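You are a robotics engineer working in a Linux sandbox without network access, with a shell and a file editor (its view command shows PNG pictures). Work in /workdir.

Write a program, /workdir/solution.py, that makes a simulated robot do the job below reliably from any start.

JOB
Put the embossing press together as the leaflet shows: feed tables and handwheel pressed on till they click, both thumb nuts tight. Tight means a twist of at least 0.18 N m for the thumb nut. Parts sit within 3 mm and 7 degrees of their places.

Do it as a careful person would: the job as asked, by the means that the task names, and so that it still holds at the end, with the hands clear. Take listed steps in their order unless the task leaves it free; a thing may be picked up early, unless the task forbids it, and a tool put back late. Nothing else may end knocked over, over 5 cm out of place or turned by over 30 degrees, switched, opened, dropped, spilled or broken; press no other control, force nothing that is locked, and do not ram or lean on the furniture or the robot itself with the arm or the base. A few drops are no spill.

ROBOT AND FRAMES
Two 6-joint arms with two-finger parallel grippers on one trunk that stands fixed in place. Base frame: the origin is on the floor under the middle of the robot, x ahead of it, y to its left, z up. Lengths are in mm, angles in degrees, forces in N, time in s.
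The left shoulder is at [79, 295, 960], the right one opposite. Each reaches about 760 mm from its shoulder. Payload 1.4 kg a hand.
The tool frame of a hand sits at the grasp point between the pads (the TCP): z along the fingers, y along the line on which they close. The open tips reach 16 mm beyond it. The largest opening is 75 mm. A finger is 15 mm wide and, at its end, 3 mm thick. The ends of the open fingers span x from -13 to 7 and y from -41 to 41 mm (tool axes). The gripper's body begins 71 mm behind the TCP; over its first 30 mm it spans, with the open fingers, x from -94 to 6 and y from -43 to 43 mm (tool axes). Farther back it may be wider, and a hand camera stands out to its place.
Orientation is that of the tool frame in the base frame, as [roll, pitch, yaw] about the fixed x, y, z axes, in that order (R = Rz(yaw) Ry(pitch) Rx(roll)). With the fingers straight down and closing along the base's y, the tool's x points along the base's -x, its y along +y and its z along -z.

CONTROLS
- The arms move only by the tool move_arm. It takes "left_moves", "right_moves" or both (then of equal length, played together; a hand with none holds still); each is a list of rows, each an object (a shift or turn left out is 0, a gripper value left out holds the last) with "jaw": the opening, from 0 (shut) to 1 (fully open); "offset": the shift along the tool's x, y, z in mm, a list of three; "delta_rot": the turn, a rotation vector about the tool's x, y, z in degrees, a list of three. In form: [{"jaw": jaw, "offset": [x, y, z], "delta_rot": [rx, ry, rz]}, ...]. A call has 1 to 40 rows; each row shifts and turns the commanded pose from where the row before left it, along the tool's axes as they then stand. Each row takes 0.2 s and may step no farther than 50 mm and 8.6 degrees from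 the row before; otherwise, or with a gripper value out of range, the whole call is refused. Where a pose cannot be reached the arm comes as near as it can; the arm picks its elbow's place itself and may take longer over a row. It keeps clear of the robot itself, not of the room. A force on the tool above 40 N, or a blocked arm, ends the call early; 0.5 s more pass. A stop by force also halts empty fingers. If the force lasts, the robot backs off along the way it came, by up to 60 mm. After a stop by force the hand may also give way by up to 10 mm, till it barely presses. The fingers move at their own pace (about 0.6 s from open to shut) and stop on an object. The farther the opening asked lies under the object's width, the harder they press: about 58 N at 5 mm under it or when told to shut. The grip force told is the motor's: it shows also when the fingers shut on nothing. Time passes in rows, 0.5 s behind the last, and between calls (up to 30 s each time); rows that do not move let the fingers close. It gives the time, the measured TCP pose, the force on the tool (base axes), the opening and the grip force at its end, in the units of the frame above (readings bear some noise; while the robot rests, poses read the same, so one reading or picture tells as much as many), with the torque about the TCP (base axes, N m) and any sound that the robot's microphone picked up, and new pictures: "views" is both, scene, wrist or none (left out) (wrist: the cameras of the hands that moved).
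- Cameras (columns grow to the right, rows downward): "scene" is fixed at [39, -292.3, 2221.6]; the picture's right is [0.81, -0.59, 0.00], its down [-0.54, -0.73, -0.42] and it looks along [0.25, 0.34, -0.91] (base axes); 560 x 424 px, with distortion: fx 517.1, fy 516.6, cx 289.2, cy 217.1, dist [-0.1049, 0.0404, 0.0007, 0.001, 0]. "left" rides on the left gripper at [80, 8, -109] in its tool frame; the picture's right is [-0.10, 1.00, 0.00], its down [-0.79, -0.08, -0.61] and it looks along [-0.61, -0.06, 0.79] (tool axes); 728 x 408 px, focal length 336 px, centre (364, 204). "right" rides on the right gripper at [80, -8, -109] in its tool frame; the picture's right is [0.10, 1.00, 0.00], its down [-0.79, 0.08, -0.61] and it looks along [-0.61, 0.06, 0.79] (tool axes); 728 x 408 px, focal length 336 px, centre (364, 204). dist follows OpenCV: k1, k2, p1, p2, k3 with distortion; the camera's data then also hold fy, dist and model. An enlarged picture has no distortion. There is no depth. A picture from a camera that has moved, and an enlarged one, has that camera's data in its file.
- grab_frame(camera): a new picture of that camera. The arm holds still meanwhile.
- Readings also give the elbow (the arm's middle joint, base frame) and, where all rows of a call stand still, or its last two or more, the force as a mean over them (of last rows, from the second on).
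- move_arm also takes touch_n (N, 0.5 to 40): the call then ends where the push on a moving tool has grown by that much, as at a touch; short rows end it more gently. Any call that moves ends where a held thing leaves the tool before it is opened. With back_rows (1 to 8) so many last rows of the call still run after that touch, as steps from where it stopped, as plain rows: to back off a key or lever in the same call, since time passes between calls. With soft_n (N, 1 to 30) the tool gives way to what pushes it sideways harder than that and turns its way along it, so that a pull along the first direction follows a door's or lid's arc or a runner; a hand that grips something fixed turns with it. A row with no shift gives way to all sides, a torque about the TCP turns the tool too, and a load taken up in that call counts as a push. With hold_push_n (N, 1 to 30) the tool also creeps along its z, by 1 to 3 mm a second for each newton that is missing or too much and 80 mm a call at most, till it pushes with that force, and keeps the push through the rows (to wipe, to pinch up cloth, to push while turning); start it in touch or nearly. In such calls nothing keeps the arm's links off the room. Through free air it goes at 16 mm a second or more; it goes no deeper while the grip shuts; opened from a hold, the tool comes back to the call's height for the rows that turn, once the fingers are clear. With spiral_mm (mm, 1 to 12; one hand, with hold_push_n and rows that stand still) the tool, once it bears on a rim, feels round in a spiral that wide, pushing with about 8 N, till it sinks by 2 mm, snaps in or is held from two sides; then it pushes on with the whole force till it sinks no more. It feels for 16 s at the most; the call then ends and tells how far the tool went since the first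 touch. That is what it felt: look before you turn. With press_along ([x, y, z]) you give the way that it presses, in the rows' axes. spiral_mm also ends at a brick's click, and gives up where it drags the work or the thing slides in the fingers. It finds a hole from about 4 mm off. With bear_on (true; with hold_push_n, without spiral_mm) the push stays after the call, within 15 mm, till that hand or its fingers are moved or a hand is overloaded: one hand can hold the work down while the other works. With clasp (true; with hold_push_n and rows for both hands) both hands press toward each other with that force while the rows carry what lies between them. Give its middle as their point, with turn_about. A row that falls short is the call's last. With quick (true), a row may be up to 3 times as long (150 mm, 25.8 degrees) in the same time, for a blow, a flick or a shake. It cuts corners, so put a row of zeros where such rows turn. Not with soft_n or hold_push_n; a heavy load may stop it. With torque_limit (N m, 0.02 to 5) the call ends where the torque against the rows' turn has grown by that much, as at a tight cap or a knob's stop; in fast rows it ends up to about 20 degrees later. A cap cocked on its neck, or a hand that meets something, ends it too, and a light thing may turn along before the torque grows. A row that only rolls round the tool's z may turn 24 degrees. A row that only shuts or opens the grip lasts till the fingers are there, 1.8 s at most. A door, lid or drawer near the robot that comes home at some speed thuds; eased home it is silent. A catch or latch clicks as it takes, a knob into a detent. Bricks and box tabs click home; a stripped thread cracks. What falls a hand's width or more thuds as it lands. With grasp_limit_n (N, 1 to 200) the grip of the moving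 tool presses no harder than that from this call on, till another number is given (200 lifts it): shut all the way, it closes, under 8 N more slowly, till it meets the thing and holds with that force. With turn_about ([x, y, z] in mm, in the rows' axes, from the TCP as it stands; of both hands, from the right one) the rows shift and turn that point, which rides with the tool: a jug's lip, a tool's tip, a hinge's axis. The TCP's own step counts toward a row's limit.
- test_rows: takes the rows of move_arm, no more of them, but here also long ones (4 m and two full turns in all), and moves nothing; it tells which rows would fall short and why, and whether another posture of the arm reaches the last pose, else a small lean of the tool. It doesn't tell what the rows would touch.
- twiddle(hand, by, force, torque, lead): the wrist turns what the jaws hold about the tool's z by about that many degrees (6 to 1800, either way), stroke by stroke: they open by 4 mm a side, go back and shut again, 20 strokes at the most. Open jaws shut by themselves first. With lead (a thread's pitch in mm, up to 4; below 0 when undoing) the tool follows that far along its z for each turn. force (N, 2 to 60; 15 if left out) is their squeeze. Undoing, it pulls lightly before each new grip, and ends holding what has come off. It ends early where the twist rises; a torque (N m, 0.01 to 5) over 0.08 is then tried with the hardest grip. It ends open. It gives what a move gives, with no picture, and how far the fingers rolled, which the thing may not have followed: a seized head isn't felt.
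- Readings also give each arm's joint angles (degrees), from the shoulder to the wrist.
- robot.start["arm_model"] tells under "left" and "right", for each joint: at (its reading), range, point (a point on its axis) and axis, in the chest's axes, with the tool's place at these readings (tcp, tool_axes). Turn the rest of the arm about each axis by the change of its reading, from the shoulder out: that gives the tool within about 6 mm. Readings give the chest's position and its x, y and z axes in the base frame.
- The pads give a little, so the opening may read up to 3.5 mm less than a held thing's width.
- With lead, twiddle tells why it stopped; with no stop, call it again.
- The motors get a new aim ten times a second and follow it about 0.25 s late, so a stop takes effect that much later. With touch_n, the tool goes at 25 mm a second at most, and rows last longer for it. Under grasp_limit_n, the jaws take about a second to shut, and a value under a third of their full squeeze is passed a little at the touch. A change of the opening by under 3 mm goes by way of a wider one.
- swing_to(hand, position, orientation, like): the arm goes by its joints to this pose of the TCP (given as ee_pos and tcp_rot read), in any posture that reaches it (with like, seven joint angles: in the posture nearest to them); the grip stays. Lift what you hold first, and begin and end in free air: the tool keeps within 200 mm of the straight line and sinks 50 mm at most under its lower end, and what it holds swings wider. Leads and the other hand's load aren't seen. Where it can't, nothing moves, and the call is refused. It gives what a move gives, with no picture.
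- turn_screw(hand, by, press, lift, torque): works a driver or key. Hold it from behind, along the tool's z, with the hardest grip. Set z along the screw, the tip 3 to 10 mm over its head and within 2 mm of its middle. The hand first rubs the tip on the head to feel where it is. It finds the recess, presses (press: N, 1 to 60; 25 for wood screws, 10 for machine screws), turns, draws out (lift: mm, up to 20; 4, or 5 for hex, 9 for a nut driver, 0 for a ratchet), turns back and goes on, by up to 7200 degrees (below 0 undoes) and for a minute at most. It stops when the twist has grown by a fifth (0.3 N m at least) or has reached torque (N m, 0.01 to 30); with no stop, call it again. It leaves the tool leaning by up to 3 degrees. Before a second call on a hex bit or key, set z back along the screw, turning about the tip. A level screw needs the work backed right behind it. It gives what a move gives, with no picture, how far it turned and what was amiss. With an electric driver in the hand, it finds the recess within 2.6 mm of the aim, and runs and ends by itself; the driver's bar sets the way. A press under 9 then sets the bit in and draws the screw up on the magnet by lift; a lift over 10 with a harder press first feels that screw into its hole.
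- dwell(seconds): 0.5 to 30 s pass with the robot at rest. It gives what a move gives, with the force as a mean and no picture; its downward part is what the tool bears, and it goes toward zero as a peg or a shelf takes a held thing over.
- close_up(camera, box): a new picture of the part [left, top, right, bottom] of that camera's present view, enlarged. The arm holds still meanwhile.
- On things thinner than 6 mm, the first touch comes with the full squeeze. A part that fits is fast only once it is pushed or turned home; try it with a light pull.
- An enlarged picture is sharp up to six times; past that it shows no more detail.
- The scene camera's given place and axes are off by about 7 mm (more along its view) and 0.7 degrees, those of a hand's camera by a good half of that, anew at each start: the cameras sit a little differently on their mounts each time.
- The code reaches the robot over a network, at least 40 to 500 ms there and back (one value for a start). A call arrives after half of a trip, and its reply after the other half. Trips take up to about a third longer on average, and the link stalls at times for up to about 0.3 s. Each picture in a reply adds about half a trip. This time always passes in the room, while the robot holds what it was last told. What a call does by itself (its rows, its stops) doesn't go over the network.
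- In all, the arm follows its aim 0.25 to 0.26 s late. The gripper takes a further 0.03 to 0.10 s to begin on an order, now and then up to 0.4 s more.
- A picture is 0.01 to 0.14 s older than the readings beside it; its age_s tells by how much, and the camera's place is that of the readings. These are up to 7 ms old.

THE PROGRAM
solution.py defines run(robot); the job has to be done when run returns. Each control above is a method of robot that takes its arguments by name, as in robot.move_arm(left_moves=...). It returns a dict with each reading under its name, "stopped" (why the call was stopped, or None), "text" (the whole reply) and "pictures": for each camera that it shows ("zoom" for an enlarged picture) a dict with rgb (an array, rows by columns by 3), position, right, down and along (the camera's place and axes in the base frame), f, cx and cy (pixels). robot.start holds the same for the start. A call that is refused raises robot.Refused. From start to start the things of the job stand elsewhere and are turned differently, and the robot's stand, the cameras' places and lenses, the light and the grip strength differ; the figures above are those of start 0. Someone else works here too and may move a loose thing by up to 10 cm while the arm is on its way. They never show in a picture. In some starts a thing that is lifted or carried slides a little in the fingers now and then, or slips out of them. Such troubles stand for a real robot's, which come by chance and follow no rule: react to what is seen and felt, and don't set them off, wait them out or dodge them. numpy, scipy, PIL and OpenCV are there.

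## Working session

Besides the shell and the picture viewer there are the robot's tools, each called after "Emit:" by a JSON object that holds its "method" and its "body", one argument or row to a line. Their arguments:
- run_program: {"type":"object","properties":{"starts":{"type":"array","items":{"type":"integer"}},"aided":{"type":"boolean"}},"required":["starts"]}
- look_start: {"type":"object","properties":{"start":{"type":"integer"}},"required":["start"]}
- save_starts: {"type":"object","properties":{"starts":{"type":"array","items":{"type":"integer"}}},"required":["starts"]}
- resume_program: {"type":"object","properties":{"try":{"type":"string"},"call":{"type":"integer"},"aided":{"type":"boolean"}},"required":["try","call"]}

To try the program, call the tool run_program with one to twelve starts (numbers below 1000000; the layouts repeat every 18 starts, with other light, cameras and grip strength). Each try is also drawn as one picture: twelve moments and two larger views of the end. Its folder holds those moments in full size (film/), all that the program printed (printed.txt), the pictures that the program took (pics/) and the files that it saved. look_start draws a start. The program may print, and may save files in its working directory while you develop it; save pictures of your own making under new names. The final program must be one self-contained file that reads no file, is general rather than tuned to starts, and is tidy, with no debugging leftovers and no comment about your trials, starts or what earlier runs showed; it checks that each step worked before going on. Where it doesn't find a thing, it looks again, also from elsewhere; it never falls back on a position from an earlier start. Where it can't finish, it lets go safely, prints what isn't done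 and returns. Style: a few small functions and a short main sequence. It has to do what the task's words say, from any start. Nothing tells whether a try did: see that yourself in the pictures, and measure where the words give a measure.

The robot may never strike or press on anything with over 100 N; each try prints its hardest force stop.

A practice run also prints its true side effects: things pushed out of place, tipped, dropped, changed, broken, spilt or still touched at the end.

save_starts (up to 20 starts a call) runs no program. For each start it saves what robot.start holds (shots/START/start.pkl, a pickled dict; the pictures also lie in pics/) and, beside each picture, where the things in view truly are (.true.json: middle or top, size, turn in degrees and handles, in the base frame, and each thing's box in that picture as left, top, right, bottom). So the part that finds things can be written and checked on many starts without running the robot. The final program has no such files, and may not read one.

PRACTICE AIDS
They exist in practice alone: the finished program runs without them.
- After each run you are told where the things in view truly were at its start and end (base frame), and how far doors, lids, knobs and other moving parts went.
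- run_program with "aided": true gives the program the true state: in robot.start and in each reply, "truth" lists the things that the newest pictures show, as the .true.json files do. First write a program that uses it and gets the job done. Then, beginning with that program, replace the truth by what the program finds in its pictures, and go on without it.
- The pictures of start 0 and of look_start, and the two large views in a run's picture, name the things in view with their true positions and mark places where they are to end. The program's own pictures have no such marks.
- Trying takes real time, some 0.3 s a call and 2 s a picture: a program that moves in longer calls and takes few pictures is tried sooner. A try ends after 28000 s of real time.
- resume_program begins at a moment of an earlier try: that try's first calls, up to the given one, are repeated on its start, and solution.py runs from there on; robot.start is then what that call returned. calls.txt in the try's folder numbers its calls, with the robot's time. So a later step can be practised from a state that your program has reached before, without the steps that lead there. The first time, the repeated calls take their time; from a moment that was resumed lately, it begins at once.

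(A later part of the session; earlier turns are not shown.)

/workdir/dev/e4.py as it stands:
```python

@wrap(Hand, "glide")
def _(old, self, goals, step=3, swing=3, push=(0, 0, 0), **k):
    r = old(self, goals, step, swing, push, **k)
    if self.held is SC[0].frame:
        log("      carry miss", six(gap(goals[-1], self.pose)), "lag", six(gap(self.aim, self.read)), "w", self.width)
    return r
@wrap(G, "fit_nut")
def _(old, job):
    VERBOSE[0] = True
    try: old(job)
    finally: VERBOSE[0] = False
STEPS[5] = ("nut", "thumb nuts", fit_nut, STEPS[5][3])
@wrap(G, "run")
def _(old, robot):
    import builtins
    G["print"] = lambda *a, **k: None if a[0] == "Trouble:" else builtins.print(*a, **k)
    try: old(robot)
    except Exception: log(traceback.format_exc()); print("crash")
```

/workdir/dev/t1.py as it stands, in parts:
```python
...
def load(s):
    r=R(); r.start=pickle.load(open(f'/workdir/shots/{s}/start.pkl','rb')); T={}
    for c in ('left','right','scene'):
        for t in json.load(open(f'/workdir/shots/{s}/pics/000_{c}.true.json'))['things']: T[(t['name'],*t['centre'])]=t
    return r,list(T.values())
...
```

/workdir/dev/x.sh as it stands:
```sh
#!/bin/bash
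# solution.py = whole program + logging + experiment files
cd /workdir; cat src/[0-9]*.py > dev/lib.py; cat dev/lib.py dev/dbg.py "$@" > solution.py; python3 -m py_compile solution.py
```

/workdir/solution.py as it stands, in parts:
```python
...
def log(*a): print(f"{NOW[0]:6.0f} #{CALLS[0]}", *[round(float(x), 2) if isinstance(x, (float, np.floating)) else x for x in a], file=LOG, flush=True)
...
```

Emit:
{"method": "run_program", "body": {
  "starts": [0,1,3,4,5,6,7,8],
  "aided": true
}}

```text
start 0: the program crashed; ended at 5 s after 5 calls; force stops 0; side effects: none; picture: runs/017_start0/film.png
truly, at the start (base frame, mm): press frame middle [480.0, 100.0, 814.0], turned -90.0 degrees; steel roller middle [451.0, 282.0, 780.0], turned 180.0 degrees; brass roller middle [516.0, 290.0, 780.0], turned 180.0 degrees; bearing block middle [398.0, -209.0, 769.0], turned 89.0 degrees; bearing block middle [546.0, 13.0, 775.0], turned 162.0 degrees; bridge bar middle [520.0, -95.0, 778.0], turned -90.0 degrees; feed table middle [315.0, 322.0, 779.0], turned 96.0 degrees; thumb nut middle [402.0, -53.0, 774.0], turned -73.0 degrees; feed table middle [375.0, 133.0, 781.0], turned -96.0 degrees; thumb nut middle [517.0, -195.0, 770.0], turned -1.0 degrees; handwheel middle [441.0, -145.0, 790.0], turned 180.0 degrees; grey kit board middle [445.0, 100.0, 765.0], turned -90.0 degrees; cutting plate middle [645.0, 281.0, 761.0], turned -85.0 degrees; card blank middle [630.0, -370.0, 760.0], turned -83.0 degrees; card blank middle [620.0, -280.0, 760.0], turned -93.0 degrees; rest block middle [520.0, -95.0, 773.0], turned -90.0 degrees
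truly, at the end (base frame, mm): press frame middle [480.0, 100.0, 814.0], turned -90.0 degrees; steel roller middle [451.0, 282.0, 780.0], turned 180.0 degrees; brass roller middle [516.0, 290.0, 780.0], turned 180.0 degrees; bearing block middle [398.0, -209.0, 769.0], turned 89.0 degrees; bearing block middle [546.0, 13.0, 775.0], turned 162.0 degrees; bridge bar middle [520.0, -95.0, 778.0], turned -90.0 degrees; feed table middle [315.0, 322.0, 779.0], turned 96.0 degrees; thumb nut middle [402.0, -53.0, 774.0], turned -73.0 degrees; feed table middle [375.0, 133.0, 781.0], turned -96.0 degrees; thumb nut middle [517.0, -195.0, 770.0], turned -1.0 degrees; handwheel middle [441.0, -145.0, 790.0], turned 180.0 degrees; grey kit board middle [445.0, 100.0, 765.0], turned -90.0 degrees; rest block middle [520.0, -95.0, 773.0], turned -90.0 degrees; tag die middle [612.0, -49.0, 764.0], turned -98.0 degrees
Traceback (most recent call last):
  File "solution.py", line 1751, in _
    try: old(robot)
         ~~~^^^^^^^
  File "solution.py", line 1586, in run
    scene.survey()
    ~~~~~~~~~~~~^^
  File "solution.py", line 963, in survey
    front = sum(self.calibrate(hand) for hand in self.hands)
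  File "solution.py", line 963, in <genexpr>
    front = sum(self.calibrate(hand) for hand in self.hands)
                ~~~~~~~~~~~~~~^^^^^^
  File "solution.py", line 976, in calibrate
    found = spot_board(hand.look())
                       ~~~~~~~~~^^
  File "solution.py", line 1656, in <lambda>
    new = lambda *a, **k: f(old, *a, **k)
                          ~^^^^^^^^^^^^^^
  File "solution.py", line 1666, in _
    if points is None: log("look", self.side, draw(v, SC[0].things(), "wide"), self.q)
                       ~~~^^^^^^^^^^^^^^^^^^^^^^^^^^^^^^^^^^^^^^^^^^^^^^^^^^^^^^^^^^^^
  File "solution.py", line 1606, in log
    def log(*a): print(f"{NOW[0]:6.0f} #{CALLS[0]}", *[round(float(x), 2) if isinstance(x, (float, np.floating)) else x for x in a], file=LOG, flush=True)
                 ~~~~~^^^^^^^^^^^^^^^^^^^^^^^^^^^^^^^^^^^^^^^^^^^^^^^^^^^^^^^^^^^^^^^^^^^^^^^^^^^^^^^^^^^^^^^^^^^^^^^^^^^^^^^^^^^^^^^^^^^^^^^^^^^^^^^^^^^^
TypeError: _.<locals>.<lambda>() got an unexpected keyword argument 'file'

During handling of the above exception, another exception occurred:

Traceback (most recent call last):
  File "solution.py", line 1656, in <lambda>
    new = lambda *a, **k: f(old, *a, **k)
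                          ~^^^^^^^^^^^^^^
  File "solution.py", line 1752, in _
    except Exception: log(traceback.format_exc()); print("crash")
                      ~~~^^^^^^^^^^^^^^^^^^^^^^^^
  File "solution.py", line 1606, in log
    def log(*a): print(f"{NOW[0]:6.0f} #{CALLS[0]}", *[round(float(x), 2) if isinstance(x, (float, np.floating)) else x for x in a], file=LOG, flush=True)
                 ~~~~~^^^^^^^^^^^^^^^^^^^^^^^^^^^^^^^^^^^^^^^^^^^^^^^^^^^^^^^^^^^^^^^^^^^^^^^^^^^^^^^^^^^^^^^^^^^^^^^^^^^^^^^^^^^^^^^^^^^^^^^^^^^^^^^^^^^^
TypeError: _.<locals>.<lambda>() got an unexpected keyword argument 'file'

start 1: the program crashed; ended at 8 s after 5 calls; force stops 0; side effects: none; picture: runs/017_start1/film.png
truly, at the start (base frame, mm): press frame middle [501.0, 65.0, 813.0], turned 87.0 degrees; steel roller middle [401.0, 232.0, 780.0], turned 180.0 degrees; brass roller middle [466.0, 240.0, 780.0], turned 180.0 degrees; bearing block middle [306.0, 199.0, 775.0], turned 133.0 degrees; bearing block middle [398.0, -296.0, 769.0], turned -171.0 degrees; bridge bar middle [470.0, -145.0, 778.0], turned -90.0 degrees; feed table middle [290.0, 262.0, 781.0], turned 4.0 degrees; thumb nut middle [255.0, -175.0, 768.0], turned -112.0 degrees; feed table middle [313.0, 132.0, 781.0], turned 111.0 degrees; thumb nut middle [325.0, 67.0, 774.0], turned -22.0 degrees; handwheel middle [391.0, -195.0, 790.0], turned 180.0 degrees; grey kit board middle [395.0, 50.0, 765.0], turned -90.0 degrees; rest block middle [470.0, -145.0, 773.0], turned -90.0 degrees; tree die middle [567.0, -153.0, 764.0], turned -84.0 degrees; tag die middle [562.0, -99.0, 764.0], turned -98.0 degrees; die tray middle [590.0, -125.0, 765.0], turned -87.0 degrees
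truly, at the end (base frame, mm): press frame middle [501.0, 65.0, 813.0], turned 87.0 degrees; steel roller middle [401.0, 232.0, 780.0], turned 180.0 degrees; brass roller middle [466.0, 240.0, 780.0], turned 180.0 degrees; bearing block middle [306.0, 199.0, 775.0], turned 133.0 degrees; bearing block middle [398.0, -296.0, 769.0], turned -171.0 degrees; bridge bar middle [470.0, -145.0, 778.0], turned -90.0 degrees; feed table middle [290.0, 262.0, 781.0], turned 4.0 degrees; thumb nut middle [255.0, -175.0, 768.0], turned -112.0 degrees; feed table middle [313.0, 132.0, 781.0], turned 111.0 degrees; thumb nut middle [325.0, 67.0, 774.0], turned -22.0 degrees; handwheel middle [391.0, -195.0, 790.0], turned 180.0 degrees; grey kit board middle [395.0, 50.0, 765.0], turned -90.0 degrees; card blank middle [580.0, -420.0, 760.0], turned -83.0 degrees; rest block middle [470.0, -145.0, 773.0], turned -90.0 degrees; card blank middle [570.0, -330.0, 760.0], turned -93.0 degrees; cutting plate middle [595.0, 231.0, 761.0], turned -85.0 degrees
Traceback (most recent call last):
  File "solution.py", line 1751, in _
    try: old(robot)
         ~~~^^^^^^^
  File "solution.py", line 1586, in run
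    scene.survey()
    ~~~~~~~~~~~~^^
  File "solution.py", line 963, in survey
    front = sum(self.calibrate(hand) for hand in self.hands)
  File "solution.py", line 963, in <genexpr>
    front = sum(self.calibrate(hand) for hand in self.hands)
                ~~~~~~~~~~~~~~^^^^^^
  File "solution.py", line 976, in calibrate
    found = spot_board(hand.look())
                       ~~~~~~~~~^^
  File "solution.py", line 1656, in <lambda>
    new = lambda *a, **k: f(old, *a, **k)
                          ~^^^^^^^^^^^^^^
  File "solution.py", line 1666, in _
    if points is None: log("look", self.side, draw(v, SC[0].things(), "wide"), self.q)
                       ~~~^^^^^^^^^^^^^^^^^^^^^^^^^^^^^^^^^^^^^^^^^^^^^^^^^^^^^^^^^^^^
  File "solution.py", line 1606, in log
    def log(*a): print(f"{NOW[0]:6.0f} #{CALLS[0]}", *[round(float(x), 2) if isinstance(x, (float, np.floating)) else x for x in a], file=LOG, flush=True)
                 ~~~~~^^^^^^^^^^^^^^^^^^^^^^^^^^^^^^^^^^^^^^^^^^^^^^^^^^^^^^^^^^^^^^^^^^^^^^^^^^^^^^^^^^^^^^^^^^^^^^^^^^^^^^^^^^^^^^^^^^^^^^^^^^^^^^^^^^^^
TypeError: _.<locals>.<lambda>() got an unexpected keyword argument 'file'

During handling of the above exception, another exception occurred:

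Traceback (most recent call last):
  File "solution.py", line 1656, in <lambda>
    new = lambda *a, **k: f(old, *a, **k)
                          ~^^^^^^^^^^^^^^
  File "solution.py", line 1752, in _
    except Exception: log(traceback.format_exc()); print("crash")
                      ~~~^^^^^^^^^^^^^^^^^^^^^^^^
  File "solution.py", line 1606, in log
    def log(*a): print(f"{NOW[0]:6.0f} #{CALLS[0]}", *[round(float(x), 2) if isinstance(x, (float, np.floating)) else x for x in a], file=LOG, flush=True)
                 ~~~~~^^^^^^^^^^^^^^^^^^^^^^^^^^^^^^^^^^^^^^^^^^^^^^^^^^^^^^^^^^^^^^^^^^^^^^^^^^^^^^^^^^^^^^^^^^^^^^^^^^^^^^^^^^^^^^^^^^^^^^^^^^^^^^^^^^^^
TypeError: _.<locals>.<lambda>() got an unexpected keyword argument 'file'

start 3: the program crashed; ended at 8 s after 5 calls; force stops 0; side effects: none; picture: runs/017_start3/film.png
truly, at the start (base frame, mm): press frame middle [573.0, -43.0, 813.0], turned 3.0 degrees; steel roller middle [501.0, 132.0, 780.0], turned 180.0 degrees; brass roller middle [566.0, 140.0, 780.0], turned 180.0 degrees; bearing block middle [405.0, -380.0, 769.0], turned 170.0 degrees; bearing block middle [552.0, -349.0, 770.0], turned -113.0 degrees; bridge bar middle [570.0, -245.0, 778.0], turned -90.0 degrees; feed table middle [408.0, 102.0, 781.0], turned 43.0 degrees; thumb nut middle [369.0, -318.0, 768.0], turned -130.0 degrees; feed table middle [395.0, -69.0, 781.0], turned 174.0 degrees; thumb nut middle [601.0, -150.0, 774.0], turned 162.0 degrees; handwheel middle [491.0, -295.0, 790.0], turned 180.0 degrees; press leaflet middle [530.0, 490.0, 893.0], turned -68.0 degrees
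truly, at the end (base frame, mm): press frame middle [573.0, -43.0, 813.0], turned 3.0 degrees; steel roller middle [501.0, 132.0, 780.0], turned 180.0 degrees; brass roller middle [566.0, 140.0, 780.0], turned 180.0 degrees; bearing block middle [405.0, -380.0, 769.0], turned 170.0 degrees; bearing block middle [552.0, -349.0, 770.0], turned -113.0 degrees; bridge bar middle [570.0, -245.0, 778.0], turned -90.0 degrees; feed table middle [408.0, 102.0, 781.0], turned 43.0 degrees; thumb nut middle [369.0, -318.0, 768.0], turned -130.0 degrees; feed table middle [395.0, -69.0, 781.0], turned 174.0 degrees; thumb nut middle [601.0, -150.0, 774.0], turned 162.0 degrees; handwheel middle [491.0, -295.0, 790.0], turned 180.0 degrees; grey kit board middle [495.0, -50.0, 765.0], turned -90.0 degrees
Traceback (most recent call last):
  File "solution.py", line 1751, in _
    try: old(robot)
         ~~~^^^^^^^
  File "solution.py", line 1586, in run
    scene.survey()
    ~~~~~~~~~~~~^^
  File "solution.py", line 963, in survey
    front = sum(self.calibrate(hand) for hand in self.hands)
  File "solution.py", line 963, in <genexpr>
    front = sum(self.calibrate(hand) for hand in self.hands)
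                ~~~~~~~~~~~~~~^^^^^^
  File "solution.py", line 976, in calibrate
    found = spot_board(hand.look())
                       ~~~~~~~~~^^
  File "solution.py", line 1656, in <lambda>
    new = lambda *a, **k: f(old, *a, **k)
                          ~^^^^^^^^^^^^^^
  File "solution.py", line 1666, in _
    if points is None: log("look", self.side, draw(v, SC[0].things(), "wide"), self.q)
                       ~~~^^^^^^^^^^^^^^^^^^^^^^^^^^^^^^^^^^^^^^^^^^^^^^^^^^^^^^^^^^^^
  File "solution.py", line 1606, in log
    def log(*a): print(f"{NOW[0]:6.0f} #{CALLS[0]}", *[round(float(x), 2) if isinstance(x, (float, np.floating)) else x for x in a], file=LOG, flush=True)
                 ~~~~~^^^^^^^^^^^^^^^^^^^^^^^^^^^^^^^^^^^^^^^^^^^^^^^^^^^^^^^^^^^^^^^^^^^^^^^^^^^^^^^^^^^^^^^^^^^^^^^^^^^^^^^^^^^^^^^^^^^^^^^^^^^^^^^^^^^^
TypeError: _.<locals>.<lambda>() got an unexpected keyword argument 'file'

During handling of the above exception, another exception occurred:

Traceback (most recent call last):
  File "solution.py", line 1656, in <lambda>
    new = lambda *a, **k: f(old, *a, **k)
                          ~^^^^^^^^^^^^^^
  File "solution.py", line 1752, in _
    except Exception: log(traceback.format_exc()); print("crash")
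                      ~~~^^^^^^^^^^^^^^^^^^^^^^^^
  File "solution.py", line 1606, in log
    def log(*a): print(f"{NOW[0]:6.0f} #{CALLS[0]}", *[round(float(x), 2) if isinstance(x, (float, np.floating)) else x for x in a], file=LOG, flush=True)
                 ~~~~~^^^^^^^^^^^^^^^^^^^^^^^^^^^^^^^^^^^^^^^^^^^^^^^^^^^^^^^^^^^^^^^^^^^^^^^^^^^^^^^^^^^^^^^^^^^^^^^^^^^^^^^^^^^^^^^^^^^^^^^^^^^^^^^^^^^^
TypeError: _.<locals>.<lambda>() got an unexpected keyword argument 'file'

start 4: the program crashed; ended at 10 s after 5 calls; force stops 0; side effects: none; picture: runs/017_start4/film.png
truly, at the start (base frame, mm): press frame middle [445.0, -24.0, 814.0], turned -177.0 degrees; steel roller middle [401.0, 132.0, 780.0], turned 180.0 degrees; brass roller middle [466.0, 140.0, 780.0], turned 180.0 degrees; bearing block middle [262.0, -205.0, 769.0], turned -72.0 degrees; bearing block middle [306.0, -392.0, 769.0], turned 157.0 degrees; bridge bar middle [470.0, -245.0, 778.0], turned -90.0 degrees; feed table middle [295.0, 158.0, 781.0], turned 92.0 degrees; thumb nut middle [401.0, -414.0, 768.0], turned -96.0 degrees; feed table middle [273.0, -75.0, 780.0], turned -51.0 degrees; thumb nut middle [266.0, -269.0, 768.0], turned -98.0 degrees; handwheel middle [391.0, -295.0, 790.0], turned 180.0 degrees; press leaflet middle [430.0, 490.0, 893.0], turned -68.0 degrees; rest block middle [470.0, -245.0, 773.0], turned -90.0 degrees; grey kit board middle [395.0, -50.0, 765.0], turned -90.0 degrees; tag die middle [562.0, -199.0, 764.0], turned -98.0 degrees; tree die middle [567.0, -253.0, 764.0], turned -84.0 degrees
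truly, at the end (base frame, mm): press frame middle [445.0, -24.0, 814.0], turned -177.0 degrees; steel roller middle [401.0, 132.0, 780.0], turned 180.0 degrees; brass roller middle [466.0, 140.0, 780.0], turned 180.0 degrees; bearing block middle [262.0, -205.0, 769.0], turned -72.0 degrees; bearing block middle [306.0, -392.0, 769.0], turned 157.0 degrees; bridge bar middle [470.0, -245.0, 778.0], turned -90.0 degrees; feed table middle [295.0, 158.0, 781.0], turned 92.0 degrees; thumb nut middle [401.0, -414.0, 768.0], turned -96.0 degrees; feed table middle [273.0, -75.0, 780.0], turned -51.0 degrees; thumb nut middle [266.0, -269.0, 768.0], turned -98.0 degrees; handwheel middle [391.0, -295.0, 790.0], turned 180.0 degrees; grey kit board middle [395.0, -50.0, 765.0], turned -90.0 degrees; rest block middle [470.0, -245.0, 773.0], turned -90.0 degrees; card blank middle [570.0, -430.0, 760.0], turned -93.0 degrees; cutting plate middle [595.0, 131.0, 761.0], turned -85.0 degrees; card blank middle [575.0, -345.0, 760.0], turned -86.0 degrees
Traceback (most recent call last):
  File "solution.py", line 1751, in _
    try: old(robot)
         ~~~^^^^^^^
  File "solution.py", line 1586, in run
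    scene.survey()
    ~~~~~~~~~~~~^^
  File "solution.py", line 963, in survey
    front = sum(self.calibrate(hand) for hand in self.hands)
  File "solution.py", line 963, in <genexpr>
    front = sum(self.calibrate(hand) for hand in self.hands)
                ~~~~~~~~~~~~~~^^^^^^
  File "solution.py", line 976, in calibrate
    found = spot_board(hand.look())
                       ~~~~~~~~~^^
  File "solution.py", line 1656, in <lambda>
    new = lambda *a, **k: f(old, *a, **k)
                          ~^^^^^^^^^^^^^^
  File "solution.py", line 1666, in _
    if points is None: log("look", self.side, draw(v, SC[0].things(), "wide"), self.q)
                       ~~~^^^^^^^^^^^^^^^^^^^^^^^^^^^^^^^^^^^^^^^^^^^^^^^^^^^^^^^^^^^^
  File "solution.py", line 1606, in log
    def log(*a): print(f"{NOW[0]:6.0f} #{CALLS[0]}", *[round(float(x), 2) if isinstance(x, (float, np.floating)) else x for x in a], file=LOG, flush=True)
                 ~~~~~^^^^^^^^^^^^^^^^^^^^^^^^^^^^^^^^^^^^^^^^^^^^^^^^^^^^^^^^^^^^^^^^^^^^^^^^^^^^^^^^^^^^^^^^^^^^^^^^^^^^^^^^^^^^^^^^^^^^^^^^^^^^^^^^^^^^
TypeError: _.<locals>.<lambda>() got an unexpected keyword argument 'file'

During handling of the above exception, another exception occurred:

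Traceback (most recent call last):
  File "solution.py", line 1656, in <lambda>
    new = lambda *a, **k: f(old, *a, **k)
                          ~^^^^^^^^^^^^^^
  File "solution.py", line 1752, in _
    except Exception: log(traceback.format_exc()); print("crash")
                      ~~~^^^^^^^^^^^^^^^^^^^^^^^^
  File "solution.py", line 1606, in log
    def log(*a): print(f"{NOW[0]:6.0f} #{CALLS[0]}", *[round(float(x), 2) if isinstance(x, (float, np.floating)) else x for x in a], file=LOG, flush=True)
                 ~~~~~^^^^^^^^^^^^^^^^^^^^^^^^^^^^^^^^^^^^^^^^^^^^^^^^^^^^^^^^^^^^^^^^^^^^^^^^^^^^^^^^^^^^^^^^^^^^^^^^^^^^^^^^^^^^^^^^^^^^^^^^^^^^^^^^^^^^
TypeError: _.<locals>.<lambda>() got an unexpected keyword argument 'file'

start 5: the program crashed; ended at 7 s after 5 calls; force stops 0; side effects: none; picture: runs/017_start5/film.png
truly, at the start (base frame, mm): press frame middle [407.0, 69.0, 814.0], turned 80.0 degrees; steel roller middle [401.0, 232.0, 780.0], turned 180.0 degrees; brass roller middle [466.0, 240.0, 780.0], turned 180.0 degrees; bearing block middle [269.0, -161.0, 769.0], turned -74.0 degrees; bearing block middle [412.0, -37.0, 775.0], turned -171.0 degrees; bridge bar middle [470.0, -145.0, 778.0], turned -90.0 degrees; feed table middle [298.0, 307.0, 781.0], turned -39.0 degrees; thumb nut middle [262.0, -37.0, 768.0], turned -3.0 degrees; feed table middle [275.0, 156.0, 780.0], turned -163.0 degrees; thumb nut middle [350.0, -86.0, 774.0], turned 19.0 degrees; handwheel middle [391.0, -195.0, 790.0], turned 180.0 degrees; grey kit board middle [395.0, 50.0, 765.0], turned -90.0 degrees; press leaflet middle [430.0, 590.0, 893.0], turned -68.0 degrees; cutting plate middle [595.0, 231.0, 761.0], turned -85.0 degrees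; card blank middle [580.0, -420.0, 760.0], turned -83.0 degrees; card blank middle [570.0, -330.0, 760.0], turned -93.0 degrees
truly, at the end (base frame, mm): press frame middle [407.0, 69.0, 814.0], turned 80.0 degrees; steel roller middle [401.0, 232.0, 780.0], turned 180.0 degrees; brass roller middle [466.0, 240.0, 780.0], turned 180.0 degrees; bearing block middle [269.0, -161.0, 769.0], turned -74.0 degrees; bearing block middle [412.0, -37.0, 775.0], turned -171.0 degrees; bridge bar middle [470.0, -145.0, 778.0], turned -90.0 degrees; feed table middle [298.0, 307.0, 781.0], turned -39.0 degrees; thumb nut middle [262.0, -37.0, 768.0], turned -3.0 degrees; feed table middle [275.0, 156.0, 780.0], turned -163.0 degrees; thumb nut middle [350.0, -86.0, 774.0], turned 19.0 degrees; handwheel middle [391.0, -195.0, 790.0], turned 180.0 degrees; grey kit board middle [395.0, 50.0, 765.0], turned -90.0 degrees; rest block middle [470.0, -145.0, 773.0], turned -90.0 degrees; card blank middle [580.0, -420.0, 760.0], turned -83.0 degrees; card blank middle [570.0, -330.0, 760.0], turned -93.0 degrees; cutting plate middle [595.0, 231.0, 761.0], turned -85.0 degrees
Traceback (most recent call last):
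  File "solution.py", line 1751, in _
    try: old(robot)
         ~~~^^^^^^^
  File "solution.py", line 1586, in run
    scene.survey()
    ~~~~~~~~~~~~^^
  File "solution.py", line 963, in survey
    front = sum(self.calibrate(hand) for hand in self.hands)
  File "solution.py", line 963, in <genexpr>
    front = sum(self.calibrate(hand) for hand in self.hands)
                ~~~~~~~~~~~~~~^^^^^^
  File "solution.py", line 976, in calibrate
    found = spot_board(hand.look())
                       ~~~~~~~~~^^
  File "solution.py", line 1656, in <lambda>
    new = lambda *a, **k: f(old, *a, **k)
                          ~^^^^^^^^^^^^^^
  File "solution.py", line 1666, in _
    if points is None: log("look", self.side, draw(v, SC[0].things(), "wide"), self.q)
                       ~~~^^^^^^^^^^^^^^^^^^^^^^^^^^^^^^^^^^^^^^^^^^^^^^^^^^^^^^^^^^^^
  File "solution.py", line 1606, in log
    def log(*a): print(f"{NOW[0]:6.0f} #{CALLS[0]}", *[round(float(x), 2) if isinstance(x, (float, np.floating)) else x for x in a], file=LOG, flush=True)
                 ~~~~~^^^^^^^^^^^^^^^^^^^^^^^^^^^^^^^^^^^^^^^^^^^^^^^^^^^^^^^^^^^^^^^^^^^^^^^^^^^^^^^^^^^^^^^^^^^^^^^^^^^^^^^^^^^^^^^^^^^^^^^^^^^^^^^^^^^^
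TypeError: _.<locals>.<lambda>() got an unexpected keyword argument 'file'

During handling of the above exception, another exception occurred:

Traceback (most recent call last):
  File "solution.py", line 1656, in <lambda>
    new = lambda *a, **k: f(old, *a, **k)
                          ~^^^^^^^^^^^^^^
  File "solution.py", line 1752, in _
    except Exception: log(traceback.format_exc()); print("crash")
                      ~~~^^^^^^^^^^^^^^^^^^^^^^^^
  File "solution.py", line 1606, in log
    def log(*a): print(f"{NOW[0]:6.0f} #{CALLS[0]}", *[round(float(x), 2) if isinstance(x, (float, np.floating)) else x for x in a], file=LOG, flush=True)
                 ~~~~~^^^^^^^^^^^^^^^^^^^^^^^^^^^^^^^^^^^^^^^^^^^^^^^^^^^^^^^^^^^^^^^^^^^^^^^^^^^^^^^^^^^^^^^^^^^^^^^^^^^^^^^^^^^^^^^^^^^^^^^^^^^^^^^^^^^^
TypeError: _.<locals>.<lambda>() got an unexpected keyword argument 'file'

start 6: the program crashed; ended at 8 s after 5 calls; force stops 0; side effects: none; picture: runs/017_start6/film.png
truly, at the start (base frame, mm): press frame middle [465.0, 30.0, 814.0], turned 51.0 degrees; steel roller middle [401.0, 232.0, 780.0], turned 180.0 degrees; brass roller middle [466.0, 240.0, 780.0], turned -180.0 degrees; bearing block middle [325.0, 103.0, 775.0], turned 132.0 degrees; bearing block middle [255.0, -1.0, 769.0], turned -173.0 degrees; bridge bar middle [470.0, -145.0, 778.0], turned -90.0 degrees; feed table middle [295.0, 212.0, 781.0], turned -74.0 degrees; thumb nut middle [392.0, -304.0, 768.0], turned 84.0 degrees; feed table middle [275.0, -80.0, 780.0], turned -92.0 degrees; thumb nut middle [324.0, -190.0, 774.0], turned 113.0 degrees; handwheel middle [391.0, -195.0, 790.0], turned 180.0 degrees; grey kit board middle [395.0, 50.0, 765.0],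 turned -90.0 degrees; rest block middle [470.0, -145.0, 773.0], turned -90.0 degrees; tag die middle [562.0, -99.0, 764.0], turned -98.0 degrees; tree die middle [567.0, -153.0, 764.0], turned -84.0 degrees; die tray middle [590.0, -125.0, 765.0], turned -87.0 degrees
truly, at the end (base frame, mm): press frame middle [465.0, 30.0, 814.0], turned 51.0 degrees; steel roller middle [401.0, 232.0, 780.0], turned 180.0 degrees; brass roller middle [466.0, 240.0, 780.0], turned -180.0 degrees; bearing block middle [325.0, 103.0, 775.0], turned 132.0 degrees; bearing block middle [255.0, -1.0, 769.0], turned -173.0 degrees; bridge bar middle [470.0, -145.0, 778.0], turned -90.0 degrees; feed table middle [295.0, 212.0, 781.0], turned -74.0 degrees; thumb nut middle [392.0, -304.0, 768.0], turned 84.0 degrees; feed table middle [275.0, -80.0, 780.0], turned -92.0 degrees; thumb nut middle [324.0, -190.0, 774.0], turned 113.0 degrees; handwheel middle [391.0, -195.0, 790.0], turned 180.0 degrees; grey kit board middle [395.0, 50.0, 765.0], turned -90.0 degrees; rest block middle [470.0, -145.0, 773.0], turned -90.0 degrees; card blank middle [580.0, -420.0, 760.0], turned -83.0 degrees; card blank middle [570.0, -330.0, 760.0], turned -93.0 degrees; cutting plate middle [595.0, 231.0, 761.0], turned -85.0 degrees
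Traceback (most recent call last):
  File "solution.py", line 1751, in _
    try: old(robot)
         ~~~^^^^^^^
  File "solution.py", line 1586, in run
    scene.survey()
    ~~~~~~~~~~~~^^
  File "solution.py", line 963, in survey
    front = sum(self.calibrate(hand) for hand in self.hands)
  File "solution.py", line 963, in <genexpr>
    front = sum(self.calibrate(hand) for hand in self.hands)
                ~~~~~~~~~~~~~~^^^^^^
  File "solution.py", line 976, in calibrate
    found = spot_board(hand.look())
                       ~~~~~~~~~^^
  File "solution.py", line 1656, in <lambda>
    new = lambda *a, **k: f(old, *a, **k)
                          ~^^^^^^^^^^^^^^
  File "solution.py", line 1666, in _
    if points is None: log("look", self.side, draw(v, SC[0].things(), "wide"), self.q)
                       ~~~^^^^^^^^^^^^^^^^^^^^^^^^^^^^^^^^^^^^^^^^^^^^^^^^^^^^^^^^^^^^
  File "solution.py", line 1606, in log
    def log(*a): print(f"{NOW[0]:6.0f} #{CALLS[0]}", *[round(float(x), 2) if isinstance(x, (float, np.floating)) else x for x in a], file=LOG, flush=True)
                 ~~~~~^^^^^^^^^^^^^^^^^^^^^^^^^^^^^^^^^^^^^^^^^^^^^^^^^^^^^^^^^^^^^^^^^^^^^^^^^^^^^^^^^^^^^^^^^^^^^^^^^^^^^^^^^^^^^^^^^^^^^^^^^^^^^^^^^^^^
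TypeError: _.<locals>.<lambda>() got an unexpected keyword argument 'file'

During handling of the above exception, another exception occurred:

Traceback (most recent call last):
  File "solution.py", line 1656, in <lambda>
    new = lambda *a, **k: f(old, *a, **k)
                          ~^^^^^^^^^^^^^^
  File "solution.py", line 1752, in _
    except Exception: log(traceback.format_exc()); print("crash")
                      ~~~^^^^^^^^^^^^^^^^^^^^^^^^
  File "solution.py", line 1606, in log
    def log(*a): print(f"{NOW[0]:6.0f} #{CALLS[0]}", *[round(float(x), 2) if isinstance(x, (float, np.floating)) else x for x in a], file=LOG, flush=True)
                 ~~~~~^^^^^^^^^^^^^^^^^^^^^^^^^^^^^^^^^^^^^^^^^^^^^^^^^^^^^^^^^^^^^^^^^^^^^^^^^^^^^^^^^^^^^^^^^^^^^^^^^^^^^^^^^^^^^^^^^^^^^^^^^^^^^^^^^^^^
TypeError: _.<locals>.<lambda>() got an unexpected keyword argument 'file'

start 7: the program crashed; ended at 6 s after 5 calls; force stops 0; side effects: none; picture: runs/017_start7/film.png
truly, at the start (base frame, mm): press frame middle [562.0, 147.0, 812.0], turned -95.0 degrees; steel roller middle [451.0, 282.0, 780.0], turned 180.0 degrees; brass roller middle [516.0, 290.0, 780.0], turned -180.0 degrees; bearing block middle [392.0, 102.0, 775.0], turned 63.0 degrees; bearing block middle [541.0, -194.0, 770.0], turned 14.0 degrees; bridge bar middle [520.0, -95.0, 778.0], turned -90.0 degrees; feed table middle [324.0, 123.0, 780.0], turned 34.0 degrees; thumb nut middle [326.0, -163.0, 769.0], turned 162.0 degrees; feed table middle [345.0, 246.0, 781.0], turned -129.0 degrees; thumb nut middle [451.0, 176.0, 774.0], turned 86.0 degrees; handwheel middle [441.0, -145.0, 790.0], turned 180.0 degrees; grey kit board middle [445.0, 100.0, 765.0],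 turned -90.0 degrees; cutting plate middle [645.0, 281.0, 761.0], turned -85.0 degrees; card blank middle [630.0, -370.0, 760.0], turned -83.0 degrees; card blank middle [620.0, -280.0, 760.0], turned -93.0 degrees; rest block middle [520.0, -95.0, 773.0], turned -90.0 degrees
truly, at the end (base frame, mm): press frame middle [562.0, 147.0, 812.0], turned -95.0 degrees; steel roller middle [451.0, 282.0, 780.0], turned 180.0 degrees; brass roller middle [516.0, 290.0, 780.0], turned -180.0 degrees; bearing block middle [392.0, 102.0, 775.0], turned 63.0 degrees; bearing block middle [541.0, -194.0, 770.0], turned 14.0 degrees; bridge bar middle [520.0, -95.0, 778.0], turned -90.0 degrees; feed table middle [324.0, 123.0, 780.0], turned 34.0 degrees; thumb nut middle [326.0, -163.0, 769.0], turned 162.0 degrees; feed table middle [345.0, 246.0, 781.0], turned -129.0 degrees; thumb nut middle [451.0, 176.0, 774.0], turned 86.0 degrees; handwheel middle [441.0, -145.0, 790.0], turned 180.0 degrees; grey kit board middle [445.0, 100.0, 765.0], turned -90.0 degrees; rest block middle [520.0, -95.0, 773.0], turned -90.0 degrees
Traceback (most recent call last):
  File "solution.py", line 1751, in _
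    try: old(robot)
         ~~~^^^^^^^
  File "solution.py", line 1586, in run
    scene.survey()
    ~~~~~~~~~~~~^^
  File "solution.py", line 963, in survey
    front = sum(self.calibrate(hand) for hand in self.hands)
  File "solution.py", line 963, in <genexpr>
    front = sum(self.calibrate(hand) for hand in self.hands)
                ~~~~~~~~~~~~~~^^^^^^
  File "solution.py", line 976, in calibrate
    found = spot_board(hand.look())
                       ~~~~~~~~~^^
  File "solution.py", line 1656, in <lambda>
    new = lambda *a, **k: f(old, *a, **k)
                          ~^^^^^^^^^^^^^^
  File "solution.py", line 1666, in _
    if points is None: log("look", self.side, draw(v, SC[0].things(), "wide"), self.q)
                       ~~~^^^^^^^^^^^^^^^^^^^^^^^^^^^^^^^^^^^^^^^^^^^^^^^^^^^^^^^^^^^^
  File "solution.py", line 1606, in log
    def log(*a): print(f"{NOW[0]:6.0f} #{CALLS[0]}", *[round(float(x), 2) if isinstance(x, (float, np.floating)) else x for x in a], file=LOG, flush=True)
                 ~~~~~^^^^^^^^^^^^^^^^^^^^^^^^^^^^^^^^^^^^^^^^^^^^^^^^^^^^^^^^^^^^^^^^^^^^^^^^^^^^^^^^^^^^^^^^^^^^^^^^^^^^^^^^^^^^^^^^^^^^^^^^^^^^^^^^^^^^
TypeError: _.<locals>.<lambda>() got an unexpected keyword argument 'file'

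During handling of the above exception, another exception occurred:

Traceback (most recent call last):
  File "solution.py", line 1656, in <lambda>
    new = lambda *a, **k: f(old, *a, **k)
                          ~^^^^^^^^^^^^^^
  File "solution.py", line 1752, in _
    except Exception: log(traceback.format_exc()); print("crash")
                      ~~~^^^^^^^^^^^^^^^^^^^^^^^^
  File "solution.py", line 1606, in log
    def log(*a): print(f"{NOW[0]:6.0f} #{CALLS[0]}", *[round(float(x), 2) if isinstance(x, (float, np.floating)) else x for x in a], file=LOG, flush=True)
                 ~~~~~^^^^^^^^^^^^^^^^^^^^^^^^^^^^^^^^^^^^^^^^^^^^^^^^^^^^^^^^^^^^^^^^^^^^^^^^^^^^^^^^^^^^^^^^^^^^^^^^^^^^^^^^^^^^^^^^^^^^^^^^^^^^^^^^^^^^
TypeError: _.<locals>.<lambda>() got an unexpected keyword argument 'file'

start 8: the program crashed; ended at 9 s after 5 calls; force stops 0; side effects: none; picture: runs/017_start8/film.png
truly, at the start (base frame, mm): press frame middle [449.0, 24.0, 814.0], turned -18.0 degrees; steel roller middle [401.0, 232.0, 780.0], turned 180.0 degrees; brass roller middle [466.0, 240.0, 780.0], turned 180.0 degrees; bearing block middle [259.0, -26.0, 769.0], turned 88.0 degrees; bearing block middle [272.0, -148.0, 770.0], turned 67.0 degrees; bridge bar middle [435.0, -291.0, 770.0], turned -161.0 degrees; feed table middle [294.0, 320.0, 781.0], turned 3.0 degrees; thumb nut middle [345.0, -104.0, 774.0], turned 109.0 degrees; feed table middle [274.0, 75.0, 780.0], turned 26.0 degrees; thumb nut middle [317.0, -234.0, 774.0], turned 58.0 degrees; handwheel middle [391.0, -195.0, 790.0], turned 180.0 degrees; rest block middle [470.0, -145.0, 773.0], turned -90.0 degrees; grey kit board middle [395.0, 50.0, 765.0], turned -90.0 degrees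; tag die middle [562.0, -99.0, 764.0], turned -98.0 degrees; tree die middle [567.0, -153.0, 764.0], turned -84.0 degrees; cutting plate middle [595.0, 231.0, 761.0], turned -85.0 degrees
truly, at the end (base frame, mm): press frame middle [449.0, 24.0, 814.0], turned -18.0 degrees; steel roller middle [401.0, 232.0, 780.0], turned 180.0 degrees; brass roller middle [466.0, 240.0, 780.0], turned 180.0 degrees; bearing block middle [259.0, -26.0, 769.0], turned 88.0 degrees; bearing block middle [272.0, -148.0, 770.0], turned 67.0 degrees; bridge bar middle [435.0, -291.0, 770.0], turned -161.0 degrees; feed table middle [294.0, 320.0, 781.0], turned 3.0 degrees; thumb nut middle [345.0, -104.0, 774.0], turned 109.0 degrees; feed table middle [274.0, 75.0, 780.0], turned 26.0 degrees; thumb nut middle [317.0, -234.0, 774.0], turned 58.0 degrees; handwheel middle [391.0, -195.0, 790.0], turned 180.0 degrees; grey kit board middle [395.0, 50.0, 765.0], turned -90.0 degrees; card blank middle [580.0, -420.0, 760.0], turned -83.0 degrees; rest block middle [470.0, -145.0, 773.0], turned -90.0 degrees; card blank middle [570.0, -330.0, 760.0], turned -93.0 degrees; cutting plate middle [595.0, 231.0, 761.0], turned -85.0 degrees
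Traceback (most recent call last):
  File "solution.py", line 1751, in _
    try: old(robot)
         ~~~^^^^^^^
  File "solution.py", line 1586, in run
    scene.survey()
    ~~~~~~~~~~~~^^
  File "solution.py", line 963, in survey
    front = sum(self.calibrate(hand) for hand in self.hands)
  File "solution.py", line 963, in <genexpr>
    front = sum(self.calibrate(hand) for hand in self.hands)
                ~~~~~~~~~~~~~~^^^^^^
  File "solution.py", line 976, in calibrate
    found = spot_board(hand.look())
                       ~~~~~~~~~^^
  File "solution.py", line 1656, in <lambda>
    new = lambda *a, **k: f(old, *a, **k)
                          ~^^^^^^^^^^^^^^
  File "solution.py", line 1666, in _
    if points is None: log("look", self.side, draw(v, SC[0].things(), "wide"), self.q)
                       ~~~^^^^^^^^^^^^^^^^^^^^^^^^^^^^^^^^^^^^^^^^^^^^^^^^^^^^^^^^^^^^
  File "solution.py", line 1606, in log
    def log(*a): print(f"{NOW[0]:6.0f} #{CALLS[0]}", *[round(float(x), 2) if isinstance(x, (float, np.floating)) else x for x in a], file=LOG, flush=True)
                 ~~~~~^^^^^^^^^^^^^^^^^^^^^^^^^^^^^^^^^^^^^^^^^^^^^^^^^^^^^^^^^^^^^^^^^^^^^^^^^^^^^^^^^^^^^^^^^^^^^^^^^^^^^^^^^^^^^^^^^^^^^^^^^^^^^^^^^^^^
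TypeError: _.<locals>.<lambda>() got an unexpected keyword argument 'file'

During handling of the above exception, another exception occurred:

Traceback (most recent call last):
  File "solution.py", line 1656, in <lambda>
    new = lambda *a, **k: f(old, *a, **k)
                          ~^^^^^^^^^^^^^^
  File "solution.py", line 1752, in _
    except Exception: log(traceback.format_exc()); print("crash")
                      ~~~^^^^^^^^^^^^^^^^^^^^^^^^
  File "solution.py", line 1606, in log
    def log(*a): print(f"{NOW[0]:6.0f} #{CALLS[0]}", *[round(float(x), 2) if isinstance(x, (float, np.floating)) else x for x in a], file=LOG, flush=True)
                 ~~~~~^^^^^^^^^^^^^^^^^^^^^^^^^^^^^^^^^^^^^^^^^^^^^^^^^^^^^^^^^^^^^^^^^^^^^^^^^^^^^^^^^^^^^^^^^^^^^^^^^^^^^^^^^^^^^^^^^^^^^^^^^^^^^^^^^^^^
TypeError: _.<locals>.<lambda>() got an unexpected keyword argument 'file'
```

```bash
cd /workdir && python3 - <<'E'
s=open('dev/e4.py').read()
s=s.replace('''G["print"] = lambda *a: log("PRINT", *a) if a[0].startswith("Trouble") else builtins.print(*a)''','''G["print"] = lambda *a, **k: None if a[0] == "Trouble:" else builtins.print(*a, **k)''')
open('dev/e4.py','w').write(s)
E
dev/x.sh dev/e4.py; rm -rf runs/017_*; cat > dev/smoke.py <<'E'
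"""offline smoke test: a fake robot that replays the start pictures"""
import pickle,runpy,os,sys
os.makedirs('/tmp/smoke_start0',exist_ok=True); os.chdir('/tmp/smoke_start0')
class Done(BaseException): pass
class R:
    class Refused(Exception): pass
    start=pickle.load(open('/workdir/shots/0/start.pkl','rb')); n=0
    def __getattr__(s,name):
        def f(**k):
            s.n+=1
            if s.n>14: raise Done
            r=dict(s.start); r['stopped']=None; r['pictures']=dict(r['pictures'],zoom=r['pictures'][k.get('camera','left')]); return r
        return f
try: runpy.run_path('/workdir/solution.py')['run'](R())
except Done: print('smoke ok')
E
python3 dev/smoke.py; tail -3 /tmp/smoke_start0/log.txt | cut -c1-150; python3 -m pyflakes dev/lib.py 2>&1 | head
```

```text
smoke ok
     0 #14 locate frame 30 0.7 1059 moved [-0.4  0.2  0.4  0.1  0.1  0.1]  o006_l_frame 0.3s
     0 #14    lettering -0.42
     0 #14    learn left [-0.  -0.3 -0.2  3.   1.3 -0. ] board [440.7 107.1 765.5   3.5   0. ] frame [476.4 106.9 766.   93.    0.5]
python3.13: No module named pyflakes
```

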